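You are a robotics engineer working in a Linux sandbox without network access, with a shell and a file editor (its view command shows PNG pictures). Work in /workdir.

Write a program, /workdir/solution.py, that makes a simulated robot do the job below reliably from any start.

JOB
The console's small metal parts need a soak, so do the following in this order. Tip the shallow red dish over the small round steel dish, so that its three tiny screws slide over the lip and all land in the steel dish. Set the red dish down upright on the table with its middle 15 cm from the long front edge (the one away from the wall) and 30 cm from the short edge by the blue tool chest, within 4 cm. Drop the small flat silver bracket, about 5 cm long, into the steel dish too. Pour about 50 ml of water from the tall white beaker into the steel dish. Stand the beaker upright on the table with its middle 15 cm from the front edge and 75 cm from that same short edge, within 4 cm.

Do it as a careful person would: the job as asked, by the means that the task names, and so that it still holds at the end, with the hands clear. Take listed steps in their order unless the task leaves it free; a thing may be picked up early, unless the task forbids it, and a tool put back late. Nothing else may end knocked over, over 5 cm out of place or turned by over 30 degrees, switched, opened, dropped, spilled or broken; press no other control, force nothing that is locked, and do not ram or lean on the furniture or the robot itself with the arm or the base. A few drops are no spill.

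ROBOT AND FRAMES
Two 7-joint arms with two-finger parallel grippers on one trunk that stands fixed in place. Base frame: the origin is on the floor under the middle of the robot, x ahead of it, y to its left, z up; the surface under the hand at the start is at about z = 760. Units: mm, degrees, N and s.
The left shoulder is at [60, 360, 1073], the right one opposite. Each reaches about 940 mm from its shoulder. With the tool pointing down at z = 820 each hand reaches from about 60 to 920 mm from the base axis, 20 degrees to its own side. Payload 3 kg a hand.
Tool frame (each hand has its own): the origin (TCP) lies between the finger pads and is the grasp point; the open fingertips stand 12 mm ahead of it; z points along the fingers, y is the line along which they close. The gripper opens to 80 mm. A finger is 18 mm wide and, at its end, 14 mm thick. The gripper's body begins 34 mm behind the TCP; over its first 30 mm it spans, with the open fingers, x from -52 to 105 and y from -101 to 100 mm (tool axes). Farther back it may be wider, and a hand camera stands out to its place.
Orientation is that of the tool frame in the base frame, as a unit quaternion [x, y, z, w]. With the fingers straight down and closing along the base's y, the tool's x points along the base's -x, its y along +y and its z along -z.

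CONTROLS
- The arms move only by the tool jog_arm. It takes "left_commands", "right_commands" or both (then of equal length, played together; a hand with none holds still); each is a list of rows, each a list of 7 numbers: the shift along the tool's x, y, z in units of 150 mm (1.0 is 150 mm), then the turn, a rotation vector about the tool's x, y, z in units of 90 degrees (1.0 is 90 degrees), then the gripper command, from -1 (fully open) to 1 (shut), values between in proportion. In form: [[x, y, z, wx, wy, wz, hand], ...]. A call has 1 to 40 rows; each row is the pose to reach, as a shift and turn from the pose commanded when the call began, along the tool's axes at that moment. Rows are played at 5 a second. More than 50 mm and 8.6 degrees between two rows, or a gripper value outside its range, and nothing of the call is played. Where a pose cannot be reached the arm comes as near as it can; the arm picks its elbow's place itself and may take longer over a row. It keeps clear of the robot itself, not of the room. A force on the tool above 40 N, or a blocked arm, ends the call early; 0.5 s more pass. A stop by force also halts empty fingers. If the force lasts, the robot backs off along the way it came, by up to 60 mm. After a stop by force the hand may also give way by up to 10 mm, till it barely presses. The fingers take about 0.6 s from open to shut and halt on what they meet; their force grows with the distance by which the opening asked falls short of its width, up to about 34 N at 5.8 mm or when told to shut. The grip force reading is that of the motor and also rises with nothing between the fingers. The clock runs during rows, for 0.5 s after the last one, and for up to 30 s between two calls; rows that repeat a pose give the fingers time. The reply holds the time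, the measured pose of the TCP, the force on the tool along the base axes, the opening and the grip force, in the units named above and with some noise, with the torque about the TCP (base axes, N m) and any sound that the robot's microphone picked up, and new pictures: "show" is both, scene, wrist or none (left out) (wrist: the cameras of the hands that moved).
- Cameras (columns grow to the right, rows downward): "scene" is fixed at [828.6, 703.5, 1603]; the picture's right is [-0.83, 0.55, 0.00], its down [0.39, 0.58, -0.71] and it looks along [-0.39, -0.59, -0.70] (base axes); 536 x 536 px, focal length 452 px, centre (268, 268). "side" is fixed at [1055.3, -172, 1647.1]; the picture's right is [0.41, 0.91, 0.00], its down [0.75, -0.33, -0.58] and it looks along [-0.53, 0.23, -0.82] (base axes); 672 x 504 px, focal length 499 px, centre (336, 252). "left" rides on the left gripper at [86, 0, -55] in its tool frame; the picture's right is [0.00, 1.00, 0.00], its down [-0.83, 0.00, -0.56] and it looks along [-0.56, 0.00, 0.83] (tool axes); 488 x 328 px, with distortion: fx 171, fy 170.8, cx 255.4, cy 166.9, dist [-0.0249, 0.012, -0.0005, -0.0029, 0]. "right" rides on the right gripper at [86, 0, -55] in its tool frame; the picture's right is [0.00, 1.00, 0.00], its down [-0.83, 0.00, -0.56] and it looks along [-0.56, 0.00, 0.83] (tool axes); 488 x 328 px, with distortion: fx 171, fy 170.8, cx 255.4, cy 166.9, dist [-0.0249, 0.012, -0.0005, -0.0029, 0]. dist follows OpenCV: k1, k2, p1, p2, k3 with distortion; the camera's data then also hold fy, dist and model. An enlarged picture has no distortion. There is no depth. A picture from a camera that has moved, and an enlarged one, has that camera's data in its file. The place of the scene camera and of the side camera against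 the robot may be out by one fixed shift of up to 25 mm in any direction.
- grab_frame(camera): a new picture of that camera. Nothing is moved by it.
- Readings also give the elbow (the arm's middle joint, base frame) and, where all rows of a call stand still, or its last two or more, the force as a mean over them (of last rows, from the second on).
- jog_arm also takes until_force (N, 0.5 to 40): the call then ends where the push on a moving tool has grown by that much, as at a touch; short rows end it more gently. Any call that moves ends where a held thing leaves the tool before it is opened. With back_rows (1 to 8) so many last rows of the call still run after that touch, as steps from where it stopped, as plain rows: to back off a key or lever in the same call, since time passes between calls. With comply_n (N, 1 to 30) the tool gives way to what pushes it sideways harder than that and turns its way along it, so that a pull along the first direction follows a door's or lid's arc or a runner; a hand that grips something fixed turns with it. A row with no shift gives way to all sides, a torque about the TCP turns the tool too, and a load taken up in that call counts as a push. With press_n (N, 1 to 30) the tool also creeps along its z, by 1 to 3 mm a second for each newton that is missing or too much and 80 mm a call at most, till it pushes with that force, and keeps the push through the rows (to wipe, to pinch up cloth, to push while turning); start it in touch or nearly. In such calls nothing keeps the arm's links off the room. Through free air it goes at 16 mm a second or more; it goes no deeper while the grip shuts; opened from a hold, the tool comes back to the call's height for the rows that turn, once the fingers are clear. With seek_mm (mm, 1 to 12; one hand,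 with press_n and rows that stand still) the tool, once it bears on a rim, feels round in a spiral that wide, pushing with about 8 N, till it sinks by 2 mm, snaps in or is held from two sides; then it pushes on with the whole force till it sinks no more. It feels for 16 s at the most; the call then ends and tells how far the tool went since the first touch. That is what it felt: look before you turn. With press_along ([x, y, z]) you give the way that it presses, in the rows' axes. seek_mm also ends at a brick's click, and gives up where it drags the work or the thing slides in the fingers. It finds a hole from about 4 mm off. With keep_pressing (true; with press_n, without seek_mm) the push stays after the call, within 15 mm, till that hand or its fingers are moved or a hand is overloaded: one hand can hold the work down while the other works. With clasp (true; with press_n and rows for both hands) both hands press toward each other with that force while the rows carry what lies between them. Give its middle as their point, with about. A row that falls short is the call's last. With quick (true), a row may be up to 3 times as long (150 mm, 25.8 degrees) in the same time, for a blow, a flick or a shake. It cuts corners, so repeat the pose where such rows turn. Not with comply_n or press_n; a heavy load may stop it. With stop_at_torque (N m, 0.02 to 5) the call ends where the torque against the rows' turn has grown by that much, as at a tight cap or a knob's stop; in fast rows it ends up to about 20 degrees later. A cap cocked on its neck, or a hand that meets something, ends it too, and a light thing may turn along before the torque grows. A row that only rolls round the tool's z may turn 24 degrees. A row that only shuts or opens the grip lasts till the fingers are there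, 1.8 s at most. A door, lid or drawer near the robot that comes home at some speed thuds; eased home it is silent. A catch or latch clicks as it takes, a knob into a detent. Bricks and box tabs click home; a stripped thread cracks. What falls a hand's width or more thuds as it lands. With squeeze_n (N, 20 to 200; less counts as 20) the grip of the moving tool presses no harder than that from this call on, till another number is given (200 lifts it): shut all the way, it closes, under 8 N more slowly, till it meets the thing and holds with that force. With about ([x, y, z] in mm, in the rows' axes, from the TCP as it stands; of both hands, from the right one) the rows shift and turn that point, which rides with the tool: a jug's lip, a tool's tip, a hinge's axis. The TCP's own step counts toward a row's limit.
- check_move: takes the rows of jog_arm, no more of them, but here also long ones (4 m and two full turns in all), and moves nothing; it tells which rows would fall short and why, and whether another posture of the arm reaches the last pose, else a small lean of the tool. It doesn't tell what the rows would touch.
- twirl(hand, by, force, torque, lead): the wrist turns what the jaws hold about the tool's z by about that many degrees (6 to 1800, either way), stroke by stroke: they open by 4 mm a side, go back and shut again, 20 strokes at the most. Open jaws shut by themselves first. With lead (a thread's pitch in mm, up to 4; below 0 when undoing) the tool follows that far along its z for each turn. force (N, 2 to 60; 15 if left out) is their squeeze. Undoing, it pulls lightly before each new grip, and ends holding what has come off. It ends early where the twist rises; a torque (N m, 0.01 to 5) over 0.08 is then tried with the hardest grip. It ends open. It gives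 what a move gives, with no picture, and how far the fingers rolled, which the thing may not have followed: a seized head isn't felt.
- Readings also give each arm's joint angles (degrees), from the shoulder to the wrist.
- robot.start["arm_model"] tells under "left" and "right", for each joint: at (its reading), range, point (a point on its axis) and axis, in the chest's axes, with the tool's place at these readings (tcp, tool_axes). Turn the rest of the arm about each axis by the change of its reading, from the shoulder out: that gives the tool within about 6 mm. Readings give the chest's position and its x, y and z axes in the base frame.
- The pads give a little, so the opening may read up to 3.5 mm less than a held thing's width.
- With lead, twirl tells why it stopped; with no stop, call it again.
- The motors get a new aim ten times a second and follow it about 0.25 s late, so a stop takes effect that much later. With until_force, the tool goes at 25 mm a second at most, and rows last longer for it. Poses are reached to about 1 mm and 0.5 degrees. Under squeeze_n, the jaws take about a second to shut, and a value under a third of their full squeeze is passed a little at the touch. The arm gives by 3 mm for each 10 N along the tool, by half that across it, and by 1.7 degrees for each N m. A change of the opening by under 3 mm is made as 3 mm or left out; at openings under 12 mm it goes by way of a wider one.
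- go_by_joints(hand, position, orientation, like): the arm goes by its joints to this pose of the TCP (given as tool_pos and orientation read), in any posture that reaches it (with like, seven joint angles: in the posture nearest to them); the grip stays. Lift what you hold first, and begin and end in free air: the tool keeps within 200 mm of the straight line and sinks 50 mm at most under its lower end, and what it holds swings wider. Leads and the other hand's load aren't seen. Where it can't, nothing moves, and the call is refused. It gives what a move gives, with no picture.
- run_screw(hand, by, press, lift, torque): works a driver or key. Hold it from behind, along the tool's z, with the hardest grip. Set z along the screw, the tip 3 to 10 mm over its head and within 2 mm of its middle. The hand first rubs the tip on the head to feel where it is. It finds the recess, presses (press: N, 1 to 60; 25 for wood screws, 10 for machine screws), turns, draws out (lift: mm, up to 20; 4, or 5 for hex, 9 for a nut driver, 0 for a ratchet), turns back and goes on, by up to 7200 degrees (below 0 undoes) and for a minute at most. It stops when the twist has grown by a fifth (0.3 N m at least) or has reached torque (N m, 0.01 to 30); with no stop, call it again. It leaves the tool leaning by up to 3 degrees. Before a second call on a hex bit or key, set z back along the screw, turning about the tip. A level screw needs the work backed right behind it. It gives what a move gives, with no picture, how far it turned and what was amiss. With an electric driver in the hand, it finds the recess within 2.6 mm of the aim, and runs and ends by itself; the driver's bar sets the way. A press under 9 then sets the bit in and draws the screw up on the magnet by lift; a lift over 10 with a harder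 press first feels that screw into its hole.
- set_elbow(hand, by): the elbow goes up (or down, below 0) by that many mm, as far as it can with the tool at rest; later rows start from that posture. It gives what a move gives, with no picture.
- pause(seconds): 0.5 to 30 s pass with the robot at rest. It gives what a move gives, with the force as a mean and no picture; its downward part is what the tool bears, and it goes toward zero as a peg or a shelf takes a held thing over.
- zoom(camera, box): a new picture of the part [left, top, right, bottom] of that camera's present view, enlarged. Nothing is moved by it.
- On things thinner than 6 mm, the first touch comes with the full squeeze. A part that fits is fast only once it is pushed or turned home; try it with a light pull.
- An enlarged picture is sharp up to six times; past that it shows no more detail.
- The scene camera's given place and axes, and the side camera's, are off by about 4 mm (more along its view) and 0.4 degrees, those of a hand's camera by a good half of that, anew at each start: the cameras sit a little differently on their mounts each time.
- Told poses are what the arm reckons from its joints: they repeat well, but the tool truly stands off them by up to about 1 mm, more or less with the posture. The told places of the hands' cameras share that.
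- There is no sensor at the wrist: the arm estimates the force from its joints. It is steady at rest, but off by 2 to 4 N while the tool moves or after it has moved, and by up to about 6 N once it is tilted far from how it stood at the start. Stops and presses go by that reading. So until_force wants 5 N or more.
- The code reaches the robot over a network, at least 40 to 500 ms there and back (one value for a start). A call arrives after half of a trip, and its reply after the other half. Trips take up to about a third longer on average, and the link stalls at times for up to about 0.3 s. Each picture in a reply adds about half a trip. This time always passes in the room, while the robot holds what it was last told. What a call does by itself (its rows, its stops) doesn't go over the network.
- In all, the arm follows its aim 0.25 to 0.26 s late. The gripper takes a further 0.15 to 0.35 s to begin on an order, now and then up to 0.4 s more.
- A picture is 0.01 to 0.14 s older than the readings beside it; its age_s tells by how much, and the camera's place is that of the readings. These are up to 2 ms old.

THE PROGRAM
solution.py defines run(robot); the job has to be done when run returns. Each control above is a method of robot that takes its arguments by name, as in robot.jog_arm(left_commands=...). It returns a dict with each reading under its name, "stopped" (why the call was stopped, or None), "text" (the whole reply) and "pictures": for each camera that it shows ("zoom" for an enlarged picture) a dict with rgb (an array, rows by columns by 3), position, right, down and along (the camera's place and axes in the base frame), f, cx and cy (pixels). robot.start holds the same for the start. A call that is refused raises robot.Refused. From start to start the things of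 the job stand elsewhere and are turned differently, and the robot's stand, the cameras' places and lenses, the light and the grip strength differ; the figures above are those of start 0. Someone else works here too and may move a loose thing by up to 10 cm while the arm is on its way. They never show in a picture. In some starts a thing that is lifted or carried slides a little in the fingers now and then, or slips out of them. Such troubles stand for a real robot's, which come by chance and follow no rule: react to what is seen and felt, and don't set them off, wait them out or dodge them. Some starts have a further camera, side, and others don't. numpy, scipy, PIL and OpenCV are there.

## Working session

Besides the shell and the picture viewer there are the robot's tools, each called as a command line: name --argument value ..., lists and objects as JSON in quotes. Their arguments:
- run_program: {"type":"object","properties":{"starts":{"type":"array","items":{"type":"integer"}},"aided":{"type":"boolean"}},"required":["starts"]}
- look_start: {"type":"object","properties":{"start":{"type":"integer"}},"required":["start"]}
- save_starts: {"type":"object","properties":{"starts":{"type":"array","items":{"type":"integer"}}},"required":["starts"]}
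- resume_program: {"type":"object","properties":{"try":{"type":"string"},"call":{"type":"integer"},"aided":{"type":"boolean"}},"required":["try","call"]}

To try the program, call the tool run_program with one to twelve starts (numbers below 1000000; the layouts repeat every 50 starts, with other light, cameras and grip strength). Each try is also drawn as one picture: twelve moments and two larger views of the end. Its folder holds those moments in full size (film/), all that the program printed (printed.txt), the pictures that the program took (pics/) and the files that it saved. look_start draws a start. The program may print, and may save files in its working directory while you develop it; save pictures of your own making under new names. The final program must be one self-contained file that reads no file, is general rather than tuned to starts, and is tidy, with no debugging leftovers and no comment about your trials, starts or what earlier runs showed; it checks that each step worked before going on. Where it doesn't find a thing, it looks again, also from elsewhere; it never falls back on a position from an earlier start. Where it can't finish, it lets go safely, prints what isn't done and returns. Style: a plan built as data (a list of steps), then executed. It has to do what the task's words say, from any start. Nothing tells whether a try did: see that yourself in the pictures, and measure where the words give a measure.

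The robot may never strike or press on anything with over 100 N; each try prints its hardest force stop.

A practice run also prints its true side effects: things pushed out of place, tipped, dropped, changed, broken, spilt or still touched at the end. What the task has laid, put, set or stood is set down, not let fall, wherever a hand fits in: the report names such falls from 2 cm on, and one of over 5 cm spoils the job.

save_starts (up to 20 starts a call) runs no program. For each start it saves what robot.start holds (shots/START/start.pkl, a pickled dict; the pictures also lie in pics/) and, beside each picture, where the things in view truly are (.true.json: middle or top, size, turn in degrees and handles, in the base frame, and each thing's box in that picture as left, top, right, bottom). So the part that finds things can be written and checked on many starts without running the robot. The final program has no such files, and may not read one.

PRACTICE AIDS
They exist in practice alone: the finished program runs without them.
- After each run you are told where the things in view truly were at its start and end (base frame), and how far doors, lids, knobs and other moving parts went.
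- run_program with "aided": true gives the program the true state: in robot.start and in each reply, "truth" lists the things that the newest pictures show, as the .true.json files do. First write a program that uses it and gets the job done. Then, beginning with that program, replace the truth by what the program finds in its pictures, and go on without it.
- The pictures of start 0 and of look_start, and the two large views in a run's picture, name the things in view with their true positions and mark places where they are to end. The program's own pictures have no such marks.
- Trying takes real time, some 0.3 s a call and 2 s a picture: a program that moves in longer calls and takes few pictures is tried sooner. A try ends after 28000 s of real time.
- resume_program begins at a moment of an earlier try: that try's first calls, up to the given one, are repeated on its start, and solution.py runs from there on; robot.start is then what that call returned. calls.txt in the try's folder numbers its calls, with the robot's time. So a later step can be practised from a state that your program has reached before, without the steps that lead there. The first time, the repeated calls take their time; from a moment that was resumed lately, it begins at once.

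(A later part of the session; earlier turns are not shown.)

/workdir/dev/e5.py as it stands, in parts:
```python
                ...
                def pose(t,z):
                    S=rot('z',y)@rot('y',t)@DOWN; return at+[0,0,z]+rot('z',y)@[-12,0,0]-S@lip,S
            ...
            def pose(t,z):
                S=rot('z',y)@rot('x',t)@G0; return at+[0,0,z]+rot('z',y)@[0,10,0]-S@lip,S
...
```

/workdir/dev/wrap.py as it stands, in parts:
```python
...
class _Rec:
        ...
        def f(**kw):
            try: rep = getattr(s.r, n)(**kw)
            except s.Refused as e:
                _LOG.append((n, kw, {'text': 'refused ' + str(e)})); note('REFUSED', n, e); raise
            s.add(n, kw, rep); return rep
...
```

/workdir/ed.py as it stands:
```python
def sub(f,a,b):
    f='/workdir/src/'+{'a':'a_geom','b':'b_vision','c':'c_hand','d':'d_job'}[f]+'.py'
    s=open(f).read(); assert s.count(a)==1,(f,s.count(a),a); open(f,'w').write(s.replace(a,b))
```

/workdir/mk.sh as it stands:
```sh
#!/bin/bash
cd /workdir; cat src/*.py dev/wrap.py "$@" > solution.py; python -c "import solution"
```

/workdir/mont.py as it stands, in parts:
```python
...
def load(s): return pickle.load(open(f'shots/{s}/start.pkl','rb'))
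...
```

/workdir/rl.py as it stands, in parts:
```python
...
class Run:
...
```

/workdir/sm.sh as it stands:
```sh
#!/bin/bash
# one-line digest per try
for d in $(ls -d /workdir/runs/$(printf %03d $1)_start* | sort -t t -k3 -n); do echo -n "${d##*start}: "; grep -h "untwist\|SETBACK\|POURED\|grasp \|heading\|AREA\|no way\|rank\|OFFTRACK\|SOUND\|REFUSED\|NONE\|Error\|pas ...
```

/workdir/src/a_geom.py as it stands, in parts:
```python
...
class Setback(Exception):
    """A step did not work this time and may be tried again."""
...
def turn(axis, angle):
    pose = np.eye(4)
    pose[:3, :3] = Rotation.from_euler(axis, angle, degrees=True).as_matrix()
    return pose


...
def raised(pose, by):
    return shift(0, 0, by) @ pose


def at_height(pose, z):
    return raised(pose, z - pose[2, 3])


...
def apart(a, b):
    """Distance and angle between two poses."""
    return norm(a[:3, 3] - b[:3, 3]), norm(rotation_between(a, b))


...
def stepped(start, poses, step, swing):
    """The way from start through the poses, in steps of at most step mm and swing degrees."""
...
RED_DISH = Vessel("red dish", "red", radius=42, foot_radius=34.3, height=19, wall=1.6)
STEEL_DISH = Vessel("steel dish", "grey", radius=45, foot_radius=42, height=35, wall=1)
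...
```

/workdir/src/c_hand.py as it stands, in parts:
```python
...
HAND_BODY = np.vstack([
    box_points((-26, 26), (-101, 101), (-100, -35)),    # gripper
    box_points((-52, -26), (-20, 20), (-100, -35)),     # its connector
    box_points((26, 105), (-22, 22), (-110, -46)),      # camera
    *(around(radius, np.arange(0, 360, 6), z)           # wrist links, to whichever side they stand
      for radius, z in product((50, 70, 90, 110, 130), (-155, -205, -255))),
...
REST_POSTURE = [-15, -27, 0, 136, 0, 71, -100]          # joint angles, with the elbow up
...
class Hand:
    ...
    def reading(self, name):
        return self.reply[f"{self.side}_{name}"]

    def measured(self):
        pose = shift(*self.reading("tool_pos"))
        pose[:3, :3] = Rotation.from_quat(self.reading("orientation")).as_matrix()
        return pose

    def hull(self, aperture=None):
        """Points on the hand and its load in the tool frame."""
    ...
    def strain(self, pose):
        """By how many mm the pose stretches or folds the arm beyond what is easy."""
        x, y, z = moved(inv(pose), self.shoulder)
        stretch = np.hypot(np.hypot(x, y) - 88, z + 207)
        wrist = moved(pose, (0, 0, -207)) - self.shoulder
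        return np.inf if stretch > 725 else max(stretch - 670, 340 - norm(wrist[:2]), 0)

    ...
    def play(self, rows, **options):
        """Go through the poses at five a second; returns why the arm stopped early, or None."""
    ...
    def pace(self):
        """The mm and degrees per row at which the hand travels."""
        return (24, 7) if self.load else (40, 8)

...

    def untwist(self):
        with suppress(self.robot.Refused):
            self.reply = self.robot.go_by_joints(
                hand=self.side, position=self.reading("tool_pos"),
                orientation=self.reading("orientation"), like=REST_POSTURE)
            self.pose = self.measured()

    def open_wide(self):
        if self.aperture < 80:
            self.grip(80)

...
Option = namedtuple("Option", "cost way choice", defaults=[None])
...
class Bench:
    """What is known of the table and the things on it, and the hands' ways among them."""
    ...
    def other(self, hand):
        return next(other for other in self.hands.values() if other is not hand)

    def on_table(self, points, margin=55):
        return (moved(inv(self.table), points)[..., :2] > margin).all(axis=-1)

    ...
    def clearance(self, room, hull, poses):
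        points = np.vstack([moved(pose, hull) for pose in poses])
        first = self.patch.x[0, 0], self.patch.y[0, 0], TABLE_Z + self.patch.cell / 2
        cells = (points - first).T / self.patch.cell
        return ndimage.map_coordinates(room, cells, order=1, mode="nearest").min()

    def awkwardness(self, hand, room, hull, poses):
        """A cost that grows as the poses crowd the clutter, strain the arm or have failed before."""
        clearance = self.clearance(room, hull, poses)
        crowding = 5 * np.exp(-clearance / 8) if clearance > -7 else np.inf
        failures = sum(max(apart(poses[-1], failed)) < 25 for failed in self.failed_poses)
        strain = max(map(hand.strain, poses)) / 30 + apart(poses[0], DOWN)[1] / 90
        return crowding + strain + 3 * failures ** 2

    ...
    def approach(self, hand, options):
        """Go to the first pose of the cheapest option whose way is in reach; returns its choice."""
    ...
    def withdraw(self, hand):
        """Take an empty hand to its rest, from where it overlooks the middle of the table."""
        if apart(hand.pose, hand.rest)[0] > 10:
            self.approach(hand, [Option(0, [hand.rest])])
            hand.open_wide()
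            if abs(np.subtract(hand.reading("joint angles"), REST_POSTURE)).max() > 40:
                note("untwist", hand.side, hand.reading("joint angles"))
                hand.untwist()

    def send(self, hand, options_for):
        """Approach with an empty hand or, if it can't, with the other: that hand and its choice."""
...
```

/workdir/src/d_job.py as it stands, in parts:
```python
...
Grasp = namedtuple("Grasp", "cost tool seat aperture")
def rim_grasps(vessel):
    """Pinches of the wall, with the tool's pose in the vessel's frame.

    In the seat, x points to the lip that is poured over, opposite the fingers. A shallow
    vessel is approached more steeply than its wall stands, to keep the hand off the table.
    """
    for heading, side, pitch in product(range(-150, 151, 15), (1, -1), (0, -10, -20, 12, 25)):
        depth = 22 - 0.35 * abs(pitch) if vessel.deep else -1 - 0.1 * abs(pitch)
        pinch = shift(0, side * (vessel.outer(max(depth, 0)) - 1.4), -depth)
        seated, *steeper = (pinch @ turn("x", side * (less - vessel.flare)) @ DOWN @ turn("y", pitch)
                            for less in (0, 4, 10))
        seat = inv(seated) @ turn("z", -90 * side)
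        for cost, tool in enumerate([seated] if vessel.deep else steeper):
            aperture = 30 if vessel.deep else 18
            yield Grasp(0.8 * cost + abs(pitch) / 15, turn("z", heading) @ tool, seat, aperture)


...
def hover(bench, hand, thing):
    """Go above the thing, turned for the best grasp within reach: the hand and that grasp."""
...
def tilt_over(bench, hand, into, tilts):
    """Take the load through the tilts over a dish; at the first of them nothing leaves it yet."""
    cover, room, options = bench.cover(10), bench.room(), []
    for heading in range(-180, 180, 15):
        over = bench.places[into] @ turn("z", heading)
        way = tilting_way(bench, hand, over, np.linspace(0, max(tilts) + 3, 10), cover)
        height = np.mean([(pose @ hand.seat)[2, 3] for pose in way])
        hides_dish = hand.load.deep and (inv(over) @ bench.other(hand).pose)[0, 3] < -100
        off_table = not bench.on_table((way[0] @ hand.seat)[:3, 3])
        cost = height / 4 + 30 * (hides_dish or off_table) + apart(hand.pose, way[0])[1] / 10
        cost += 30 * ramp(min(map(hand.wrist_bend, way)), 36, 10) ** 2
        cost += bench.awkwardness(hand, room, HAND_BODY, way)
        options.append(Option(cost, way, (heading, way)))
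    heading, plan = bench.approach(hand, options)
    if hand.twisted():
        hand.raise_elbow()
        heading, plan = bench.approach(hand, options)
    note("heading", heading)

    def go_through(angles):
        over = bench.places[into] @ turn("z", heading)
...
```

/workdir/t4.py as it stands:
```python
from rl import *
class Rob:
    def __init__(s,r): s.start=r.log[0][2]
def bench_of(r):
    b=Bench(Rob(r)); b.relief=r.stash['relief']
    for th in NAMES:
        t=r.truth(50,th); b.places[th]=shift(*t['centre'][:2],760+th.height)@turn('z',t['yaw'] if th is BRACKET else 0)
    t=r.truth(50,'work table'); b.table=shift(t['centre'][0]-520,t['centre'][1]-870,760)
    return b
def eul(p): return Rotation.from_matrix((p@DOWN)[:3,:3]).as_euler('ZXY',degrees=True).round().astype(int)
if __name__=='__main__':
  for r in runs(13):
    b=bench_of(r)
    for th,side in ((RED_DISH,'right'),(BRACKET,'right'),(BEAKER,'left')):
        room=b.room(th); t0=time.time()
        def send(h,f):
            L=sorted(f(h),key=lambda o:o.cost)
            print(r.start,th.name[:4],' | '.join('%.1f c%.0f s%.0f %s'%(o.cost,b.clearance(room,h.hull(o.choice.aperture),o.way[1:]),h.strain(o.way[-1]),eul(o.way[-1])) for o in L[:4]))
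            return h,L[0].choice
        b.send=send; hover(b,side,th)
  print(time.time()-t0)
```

```bash
cd /workdir; cat > t14.py <<'E'
from t4 import *
import sys
for r in [Run(*map(int,a.split(':'))) for a in sys.argv[1:]]:
    b=bench_of(r); h=b.hands['right']
    h.first_miss=lambda w: None; b.withdraw=lambda h: None
    def mv(*p,**k): h.pose=p[-1]
    h.move=mv
    room=b.room(RED_DISH)
    send0=b.send
    def send(h,f):
        L=sorted(f(h),key=lambda o:o.cost)
        print(r.start,'red',b.places[RED_DISH][:2,3],'steel',b.places[STEEL_DISH][:2,3])
        print(' | '.join('%.1f c%.0f s%.0f %s'%(o.cost,b.clearance(room,h.hull(o.choice.aperture),o.way[1:]),h.strain(o.way[-1]),eul(o.way[-1])) for o in L[:8]))
        return send0(h,f)
    b.send=send
    _,g=hover(b,h,RED_DISH); h.pose=raised(b.places.pop(RED_DISH)@g.tool,9); h.load=RED_DISH; h.seat=raised(g.seat,-3.5); h.reply=dict(h.reply,right_opening=3); h.slid=0
    def ap(h,o):
        room=b.room()
        for x in sorted(o,key=lambda o:o.cost)[:12]:
            print('  ',x.choice[0],'%.1f'%x.cost,'h %.1f'%(np.mean([(p@h.seat)[2,3] for p in x.way])/4),'awk %.1f'%b.awkwardness(h,room,HAND_BODY,x.way),np.int32(list(map(h.wrist_bend,x.way))))
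        raise Setback()
    b.approach=ap
    with suppress(Setback): tilt_over(b,h,STEEL_DISH,[56,104])
E
python t14.py 23:8 23:32 19:6; for r in 19 20 21 22 23; do ./sm.sh $r | sed 's/;A.*//; s/^\([0-9]*\):.*gR/\1 gR/' >/dev/null; done; for d in runs/019* runs/02*; do echo -n "${d##*/} "; grep -m1 "grasp" $d/notes.txt | cut -d' ' -f3- | tr '\n' ' '; grep -m1 heading $d/notes.txt | cut -d' ' -f3- | tr '\n' ' '; grep -m1 tilted $d/notes.txt | cut -d' ' -f6-; done
```

```text
8 red [740. -90.] steel [448. -33.]
2.1 c6 s20 [-15 -18 -10] | 2.2 c4 s24 [  0 -18   0] | 2.4 c5 s0 [-15 -18 -20] | 2.5 c2 s0 [ 30 -18   0] | 3.0 c2 s0 [  0 -18 -10] | 3.0 c6 s42 [ 15 -18  12] | 3.1 c4 s47 [-15 -18   0] | 3.3 c4 s16 [ 30 -18  12]
   -180 219.6 h 208.7 awk 2.3 [76 60 47 35 31 34 44 57 71 84]
   165 220.4 h 208.9 awk 2.4 [70 58 47 39 37 41 50 61 73 85]
   -165 222.9 h 208.7 awk 2.1 [80 62 46 31 24 28 41 57 73 88]
   150 224.2 h 210.5 awk 3.2 [69 55 46 42 43 49 57 67 78 89]
   135 224.7 h 209.9 awk 2.8 [59 49 45 45 49 56 64 74 85 96]
   120 225.5 h 208.9 awk 3.1 [ 46  43  43  46  53  62  72  82  93 105]
   105 227.6 h 209.5 awk 3.1 [ 37  36  40  47  57  67  79  90 102 115]
   -60 229.9 h 208.7 awk 1.8 [39 28 19 17 25 37 49 62 74 86]
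   90 231.3 h 209.0 awk 3.5 [ 29  28  36  47  59  71  84  97 110 123]
   -75 232.9 h 208.7 awk 1.5 [49 36 24 14 18 30 44 58 71 84]
   -150 233.2 h 209.9 awk 3.0 [83 61 44 27 17 22 39 58 78 96]
   -45 234.2 h 209.2 awk 2.2 [30 20 16 21 32 43 56 68 79 92]
32 red [ 740. -190.] steel [391. -21.]
2.8 c2 s0 [-15 -18 -10] | 3.3 c3 s0 [-15 -18 -20] | 3.3 c-0 s0 [  0 -18   0] | 3.3 c2 s0 [ 15 -18  12] | 3.6 c0 s6 [-15 -18   0] | 3.6 c-0 s0 [ 15 -18   0] | 3.7 c2 s23 [  0 -18  12] | 5.3 c-1 s0 [ 30 -18  12]
   165 220.1 h 208.7 awk 2.4 [63 51 43 37 37 43 52 63 74 86]
   -180 220.1 h 209.7 awk 2.2 [71 55 43 34 31 36 47 59 72 85]
   150 222.0 h 208.9 awk 2.6 [57 47 42 40 43 49 58 68 79 90]
   -165 223.7 h 210.3 awk 2.4 [76 56 42 30 25 31 43 59 74 88]
   135 225.0 h 210.1 awk 2.9 [48 42 41 42 47 55 65 76 87 98]
   120 230.9 h 213.7 awk 3.7 [ 40  36  38  43  51  61  72  85  98 110]
   -150 235.5 h 213.9 awk 4.0 [84 61 43 25 18 26 42 61 80 97]
   105 235.7 h 215.3 awk 3.9 [ 31  30  35  44  54  65  79  93 107 119]
   -60 237.2 h 208.7 awk 1.9 [40 28 18 13 22 34 47 60 73 85]
   -75 241.0 h 208.9 awk 1.6 [48 35 22 11 15 29 44 59 73 85]
   90 242.7 h 215.7 awk 4.3 [ 25  24  32  43  56  69  83  99 114 127]
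   -90 247.0 h 213.1 awk 2.4 [65 47 27 10  9 25 43 60 77 91]
6 red [ 740. -140.] steel [402.  22.]
1.3 c6 s0 [-15 -18 -10] | 1.5 c4 s2 [  0 -18   0] | 1.5 c9 s19 [ 15 -18  12] | 1.6 c3 s0 [ 15 -18   0] | 2.0 c5 s0 [ 30 -18  12] | 2.4 c5 s0 [-15 -18 -20] | 2.5 c2 s0 [ 30 -18   0] | 2.5 c3 s25 [-15 -18   0]
   -180 219.4 h 209.5 awk 2.4 [76 60 48 38 35 38 47 59 71 84]
   165 220.6 h 208.9 awk 2.7 [68 56 48 41 41 46 54 64 75 87]
   -165 221.0 h 210.4 awk 2.1 [84 62 47 34 28 31 42 56 71 85]
   150 222.2 h 208.9 awk 2.8 [60 51 46 44 47 53 61 71 81 93]
   135 223.7 h 208.7 awk 2.9 [ 51  46  44  46  52  60  69  79  90 101]
   120 225.2 h 208.7 awk 3.0 [ 42  40  42  47  56  65  76  87  98 110]
   105 227.1 h 208.7 awk 3.1 [ 33  33  39  48  59  70  82  95 107 119]
   -150 228.0 h 211.6 awk 2.2 [89 63 46 30 21 25 39 57 74 91]
   -45 230.0 h 208.7 awk 2.0 [35 25 18 19 28 40 52 64 76 88]
   -60 231.9 h 208.7 awk 1.8 [45 32 22 16 22 33 46 59 72 84]
   -75 233.3 h 208.7 awk 1.5 [54 40 27 14 15 27 42 57 71 84]
   90 237.6 h 212.3 awk 4.0 [ 26  25  35  47  60  74  87 101 117 132]
019_start2 grasp right 4.81 18 [ -0.  -18.1  -0.1] heading -105 [452.9  21.2 871.4] [-13.8, 30.0, 58.6, 142.2, 31.6, -7.7, 17.3]
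019_start3 grasp right 4.30 18 [ 15.  -18.1   0. ] heading -75 [483.3 -65.1 871.4] [-4.2, 16.7, 33.5, 135.9, 50.2, 32.0, -31.1]
019_start4 grasp right 4.87 18 [ -0. -18.  -0.] heading -90 [391.3 -86.4 871.5] [15.2, 2.2, 22.6, 152.5, 83.6, 25.6, -40.3]
019_start5 grasp right 4.59 18 [ -0.  -18.1  -0.1] heading -60 [376.8   4.6 871.3] [6.0, 12.8, 36.8, 141.2, 53.0, 32.6, -34.5]
019_start6 grasp right 5.98 18 [-15.  -18.1 -10. ] heading -90 [386.6  79.  871.3] [35.6, 16.9, 16.1, 133.1, 67.8, 24.6, -26.5]
019_start87 020_start10 grasp right 4.60 18 [ 15.  -18.1   0. ] heading -75 [524.1   5.6 871.2] [-7.9, 29.9, 42.3, 124.3, 29.9, 27.1, -12.0]
020_start11 grasp right 4.59 18 [ 15.  -18.   -0.1] heading -60 [356.8  17.7 871.2] [3.5, 12.8, 42.6, 142.7, 55.3, 30.0, -34.4]
020_start56 grasp right 4.58 18 [ -0.  -18.1   0. ] heading -60 [372.5  72.8 871.4] [-1.2, 23.9, 50.5, 135.4, 37.7, 23.9, -18.9]
020_start7 grasp right 5.14 18 [ 14.9 -18.1   0. ] heading -75 [429.7 110.6 871.3] [8.5, 28.9, 41.9, 126.7, 38.4, 17.2, -7.1]
020_start87 grasp right 9.12 18 [ 15.  -18.1  12.1] heading -75 [425.1  99.8 872. ] [16.1, 27.0, 30.1, 121.2, 39.1, 37.1, -7.8]
020_start9 grasp right 3.32 18 [  0. -18.   0.] heading -75 [372.5 -77.9 871.3] [16.7, 2.1, 20.2, 152.3, 70.9, 32.6, -42.0]
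021_start12 grasp right 4.71 18 [  0. -18.   0.] heading -60 [388.9  77.3 871.4] [1.6, 24.8, 46.7, 132.4, 36.3, 25.6, -17.9]
021_start137 grasp right 7.37 18 [ 15.  -18.1  12.1] heading -75 [425.1  99.5 872.6] [10.5, 28.2, 35.9, 121.9, 35.5, 35.4, -5.7]
021_start14 grasp right 4.59 18 [ 15.  -18.    0.1] heading -75 [507.8  31.9 871.4] [0.6, 28.1, 37.4, 124.0, 36.6, 26.3, -14.3]
021_start15 grasp right 9.27 18 [ 15.  -18.1  12. ] heading -75 [373.4 -99.2 871.9] [19.7, 4.1, 9.9, 148.7, 53.0, 46.0, -33.3]
021_start16 grasp right 6.22 18 [  0. -18.   0.] heading -75 [567.1   7.1 871.6] [-2.5, 33.0, 35.1, 115.7, 29.0, 32.2, -12.3]
021_start17 grasp right 3.01 18 [ 30.  -18.2   0. ] heading -60 [548.6 -13.9 871.3] [-3.4, 31.6, 33.7, 115.5, 25.3, 42.4, -22.9]
022_start18 grasp right 5.99 18 [ 15.1 -18.   12. ] heading -90 [450.2  21.8 872.1] [11.4, 19.5, 28.1, 131.2, 53.6, 31.9, -13.0]
022_start19 grasp right 4.59 18 [ -0.  -18.1  -0. ] heading -60 [391.2 -42.3 871.4] [7.2, 9.3, 29.5, 143.6, 53.0, 37.1, -39.6]
022_start20 grasp right 4.92 18 [ -0.  -18.1  -0.1] heading -75 [358.1  -5.4 871.3] [21.2, 7.1, 26.1, 146.8, 74.2, 26.2, -36.7]
022_start21 grasp right 5.60 18 [ 30. -18.  -0.] heading -60 [457.4  23.3 871.3] [-4.0, 25.7, 42.2, 128.4, 31.9, 33.2, -22.0]
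022_start22 grasp right 3.59 18 [  0.1 -18.    0. ] heading -60 [389.4  59.1 871.6] [-4.7, 24.5, 51.2, 134.9, 35.1, 25.4, -18.9]
022_start23 grasp right 9.18 18 [ 15.1 -18.   12. ] heading -60 [365.4  -3.1 872.3] [15.5, 13.5, 24.6, 136.8, 42.0, 47.0, -27.3]
022_start24 grasp right 8.95 18 [ 15.  -18.1  11.9] heading -90 [298.9 -28.1 872.1] [26.4, -0.1, 23.4, 155.1, 80.5, 31.4, -27.2]
022_start25 grasp right 10.06 18 [ 30.1 -18.   12. ] heading -60 [315.9  35.8 872. ] [19.8, 12.8, 28.8, 139.0, 46.9, 42.2, -24.5]
023_start27 grasp right 4.59 18 [ 15.  -18.1   0. ] heading -60 [357.1  56.8 871.6] [7.7, 17.2, 42.1, 138.1, 51.0, 27.0, -28.3]
023_start28 grasp right 9.54 18 [ 15.  -18.1  12. ] heading -60 [384.5 -76.3 872.3] [11.3, 9.7, 19.6, 140.7, 39.7, 51.4, -33.8]
023_start29 grasp right 1.94 18 [ 30. -18.   0.] heading -60 [453.   22.3 871.4] [4.2, 22.5, 34.3, 128.8, 39.4, 34.8, -27.0]
023_start30 grasp right 4.59 18 [ 15.  -18.   -0.1] heading -75 [420.6 -96.6 871.2] [1.9, 6.5, 28.2, 147.3, 62.1, 34.0, -40.2]
023_start31 grasp right 4.59 18 [ -0.1 -18.1  -0. ] heading -75 [335.2 -12.1 871.4] [19.3, 4.6, 29.9, 150.0, 78.8, 26.0, -39.1]
023_start32 grasp right 2.54 18 [-15. -18. -10.] heading -60 [362.7  30.3 872.1] [-26.3, 32.4, 71.4, 149.4, 19.7, 2.8, -8.9]
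023_start33 grasp right 6.70 18 [ 30. -18.  12.] heading -60 [494.8  -1.9 871.9] [4.1, 29.3, 28.6, 115.3, 24.7, 53.9, -19.9]
023_start8 grasp right 4.99 18 [-15.  -18.1 -10. ] heading -180 [505.  -34.4 874.8] [-33.5, 66.7, 82.3, 132.1, -109.6, 84.6, -164.8]
```

```bash
cd /workdir; for d in runs/02*; do echo -n "${d##*/} "; grep "grasp" $d/notes.txt | tail -1 | cut -d' ' -f4- | tr '\n' ' '; grep heading $d/notes.txt | tail -1 | cut -d' ' -f3- | tr '\n' ' '; grep tilted $d/notes.txt | tail -1| cut -d' ' -f4-; done | sed 's/\([0-9]\)\.[0-9]*/\1/g; s/  */ /g'
```

```text
020_start10 left 121 30 [ 0 -1 -0 ] heading -90 48 61 [539 39 905] [30, 37, 17, 92, -39, 92, 61]
020_start11 left 66 30 [ 0 -1 0 ] heading -120 45 58 [432 47 906] [21, 17, 32, 126, -52, 72, 56]
020_start56 left 138 30 [ 0 -1 0 ] heading -120 50 63 [446 98 904] [18, 15, 32, 131, -57, 72, 57]
020_start7 left 161 30 [ 0 -1 0 ] heading -105 48 61 [467 140 905 ] [15, 16, 27, 128, -49, 74, 59]
020_start87 left 79 30 [-15 -1 25 ] heading -75 49 62 [418 124 910] [152, -75, -97, 104, -46, 123, 108]
020_start9 left 101 30 [-30 -1 12 ] heading -120 46 59 [432 -57 909 ] [54, 33, 4, 97, -32, 87, 47]
021_start12 left 155 30 [-15 -1 12 ] heading -105 48 61 [440 111 907] [29, 20, 17, 120, -35, 83, 56]
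021_start137 left 79 30 [-14 -1 25 ] heading -90 46 59 [440 130 911] [72, 29, -37, 111, -1, 91, 42]
021_start14 left 200 30 [ 0 -1 0 ] heading -90 49 61 [522 64 904] [21, 35, 26, 99, -43, 92, 64]
021_start15 left 71 30 [-0 -1 -0 ] heading -90 47 60 [389 -63 905] [40, 36, 24, 94, -31, 97, 75]
021_start16 left 155 30 [ 0 -1 0] heading -90 48 61 [580 39 905] [50, 42, -11, 84, -27, 88, 49]
021_start17 left 71 30 [-0 -1 -0 ] heading -90 51 63 [578 23 904 ] [41, 45, 4, 78, -35, 95, 54]
022_start18 left 87 30 [ 0 -1 -0 ] heading -90 45 58 [451 56 905] [13, 29, 38, 111, -41, 88, 71]
022_start19 left 96 30 [ 0 -1 0] heading -105 51 64 [444 -10 903] [33, 33, 26, 103, -46, 91, 64]
022_start20 left 54 30 [ 0 -1 0 ] heading -120 46 58 [419 17 906 ] [30, 19, 27, 122, -49, 74, 57]
022_start21 left 86 30 [ 0 -1 0 ] heading -90 48 61 [488 63 905] [29, 29, 18, 106, -37, 87, 64]
022_start22 left 103 30 [ 0 -1 0 ] heading -105 51 64 [442 92 904] [22, 20, 28, 123, -47, 81, 63]
022_start23 left 32 30 [-0 -1 -0 ] heading -105 52 65 [416 30 903] [27, 27, 31, 114, -46, 89, 67]
022_start24 left 182 30 [-30 -1 -0 ] heading -135 51 64 [362 -25 903] [51, 18, 16, 125, -53, 73, 56]
022_start25 left 169 30 [-0 -1 -0 ] heading -135 48 61 [408 48 905] [22, 12, 34, 135, -60, 66, 54]
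023_start27 left 45 30 [ 0 -1 0 ] heading -120 48 61 [431 83 905] [23, 14, 28, 131, -53, 71, 57]
023_start28 left 84 30 [-0 -1 -0 ] heading -90 49 61 [413 -34 904] [32, 37, 30, 96, -36, 98, 75]
023_start29 left 85 30 [ 0 -1 0 ] heading -90 45 57 [483 65 906] [15, 30, 33, 108, -41, 87, 67]
023_start30 left 49 30 [-0 -1 0 ] heading -90 49 62 [435 -64 904] [42, 41, 19, 85, -33, 100, 70]
023_start31 left 152 30 [ 0 -1 -0 ] heading -120 48 60 [395 8 905] [28, 21, 33, 122, -50, 79, 61]
023_start32 left 45 30 [-0 -1 -0 ] heading -105 47 59 [414 68 905] [21, 19, 32, 124, -43, 79, 64]
023_start33 left 95 30 [-30 -1 12 ] heading -105 47 60 [547 33 908] [43, 38, 1, 88, -31, 90, 45]
023_start8 right 4 18 [-15 -18 -10 ] heading -180 56 104 [505 -34 874] [-33, 66, 82, 132, -109, 84, -164]
```

```bash
cd /workdir; cp -r src src_023; python - <<'E'
from ed import *
sub('d','''            aperture = 30 if vessel.deep else 18
            yield Grasp(0.8 * cost + abs(pitch) / 15, turn("z", heading) @ tool, seat, aperture)
''','''            cost = 0.8 * cost + abs(pitch) / (15 if vessel.deep or pitch > 0 else 3)
            yield Grasp(cost, turn("z", heading) @ tool, seat, 30 if vessel.deep else 18)
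''')
sub('d','''        hides_dish = hand.load.deep and (inv(over) @ bench.other(hand).pose)[0, 3] < -100
        off_table = not bench.on_table((way[0] @ hand.seat)[:3, 3])
        cost = height / 4 + 30 * (hides_dish or off_table) + apart(hand.pose, way[0])[1] / 10
''','''        hides_dish = hand.load.deep and (inv(over) @ bench.other(hand).pose)[0, 3] < -100
        backhanded = not hand.load.deep and over[1, 0] * hand.outward < 0.3
        off_table = not bench.on_table((way[0] @ hand.seat)[:3, 3])
        cost = height / 4 + apart(hand.pose, way[0])[1] / 10
        cost += 30 * (hides_dish or backhanded or off_table)
''')
sub('c','''    def untwist(self):
        with suppress(self.robot.Refused):
            self.reply = self.robot.go_by_joints(
                hand=self.side, position=self.reading("tool_pos"),
                orientation=self.reading("orientation"), like=REST_POSTURE)
            self.pose = self.measured()
''','''    def swing_to_rest(self):
        """Go by the joints, which undoes any twist of the arm."""
        self.reply = self.robot.go_by_joints(
            hand=self.side, position=self.rest[:3, 3].tolist(), like=REST_POSTURE,
            orientation=Rotation.from_matrix(self.rest[:3, :3]).as_quat().tolist())
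        self.pose = self.measured()
''')
sub('c','''            self.approach(hand, [Option(0, [hand.rest])])
            hand.open_wide()
''','''            try:
                self.approach(hand, [Option(0, [hand.rest])])
            except OutOfReach:    # a joint is at its end
                hand.play(stepped(hand.pose, [at_height(hand.pose, hand.rest[2, 3])], *hand.pace()))
                hand.swing_to_rest()
            hand.open_wide()
''')
sub('c','''                hand.untwist()
''','''                with suppress(hand.robot.Refused):
                    hand.swing_to_rest()
''')
E
cat > dev/x1.py <<'E'
def _run(robot):
    b=Bench(robot); b.relief[:]=0; h=b.hands['right']
    b.withdraw(h); print(h.pose[:3,3], h.reading('joint angles'))
E
./mk.sh dev/x1.py; cat ed.py
```

```text
def sub(f,a,b):
    f='/workdir/src/'+{'a':'a_geom','b':'b_vision','c':'c_hand','d':'d_job'}[f]+'.py'
    s=open(f).read(); assert s.count(a)==1,(f,s.count(a),a); open(f,'w').write(s.replace(a,b))
```

resume_program --try "023_start8" --call 127 --aided true

```text
start 8: the program ran to its end; ended at 194 s after 6 calls; force stops 0; side effects: none; picture: runs/024_start8/film.png
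truly, at the start (base frame, mm): screw dish middle [740.0, -90.0, 770.0], turned -90.0 degrees; steel rinse dish middle [448.0, -33.0, 778.0], turned -112.0 degrees; work table middle [780.0, 350.0, 383.0], turned -90.0 degrees; drive bracket middle [638.0, 92.0, 765.0], turned 9.0 degrees; water beaker middle [456.0, 430.0, 825.0], turned -92.0 degrees; alcohol bottle cap middle [574.0, 272.0, 924.0], turned -89.0 degrees; soldering station power key middle [690.0, -172.0, 846.0], slid to -0.0 (shut 0.0, open 2.0); temperature dial middle [732.0, -224.0, 853.0], turned to -120.0 degrees (shut -120.0, open 120.0); flux bottle nozzle cap middle [580.0, 334.0, 857.0], turned -90.0 degrees; isopropyl alcohol bottle middle [574.0, 272.0, 844.0], turned -89.0 degrees; soldering station middle [720.0, -200.0, 802.0], turned -90.0 degrees; flux bottle middle [580.0, 334.0, 803.0], turned -90.0 degrees; soldering iron lead middle [580.0, -206.0, 769.0]; console front cover middle [630.0, 251.0, 785.0], turned -90.0 degrees; practice board middle [655.0, -45.0, 770.0], turned -90.0 degrees; soldering iron middle [707.0, -315.0, 800.0], turned 0.0 degrees
truly, at the end (base frame, mm): screw dish middle [428.0, -152.0, 770.0], turned -167.0 degrees; steel rinse dish middle [447.0, -33.0, 778.0], turned -113.0 degrees; work table middle [780.0, 350.0, 383.0], turned -90.0 degrees; drive bracket middle [638.0, 92.0, 765.0], turned 9.0 degrees; water beaker middle [456.0, 430.0, 825.0], turned -92.0 degrees; alcohol bottle cap middle [574.0, 272.0, 924.0], turned -89.0 degrees; flux bottle nozzle cap middle [580.0, 334.0, 857.0], turned -90.0 degrees; flux bottle middle [580.0, 334.0, 803.0], turned -90.0 degrees; isopropyl alcohol bottle middle [574.0, 272.0, 844.0], turned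 -89.0 degrees; near box latch middle [674.0, 491.0, 778.0], turned to -0.0 degrees (shut 0.0, open 90.0); brass wool middle [670.0, -410.0, 782.0], slid to -0.0 (shut 0.0, open 12.0); resistor bundle middle [657.0, 443.0, 765.0], turned -88.0 degrees; brass wool tip cleaner middle [670.0, -410.0, 774.0], turned -90.0 degrees; resistor box lid middle [719.0, 435.0, 791.0], turned to -0.0 degrees (shut 0.0, open 105.0); programmer board middle [761.0, 455.0, 814.0], turned 82.0 degrees; soldering iron middle [707.0, -315.0, 800.0], turned 0.0 degrees
truly, parts that move: soldering station power key slides from 0 (shut) to 2 (open) mm: -0 at the start, -0 to -0 on the way, -0 at the end; temperature dial turns from -120 (shut) to 120 (open) degrees: -120 at the start, -120 to -120 on the way, -120 at the end; cooling fan rotor turns from 0 (shut) to 360 (open) degrees: -0 at the start, -0 to -0 on the way, -0 at the end; brass wool slides from 0 (shut) to 12 (open) mm: -0 at the start, -0 to -0 on the way, -0 at the end; near box latch turns from 0 (shut) to 90 (open) degrees: -0 at the start, -0 to -0 on the way, -0 at the end; resistor box lid turns from 0 (shut) to 105 (open) degrees: -0 at the start, -0 to -0 on the way, -0 at the end; fume extractor key slides from 0 (shut) to 2 (open) mm: -0 at the start, -0 to -0 on the way, -0 at the end
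[ 449.6 -480.3 1140.4] [-14.3, -27.0, -2.4, 135.6, -1.1, 71.5, -101.2]
```

```bash
cd /workdir; ./mk.sh
```

```text
(no output)
```

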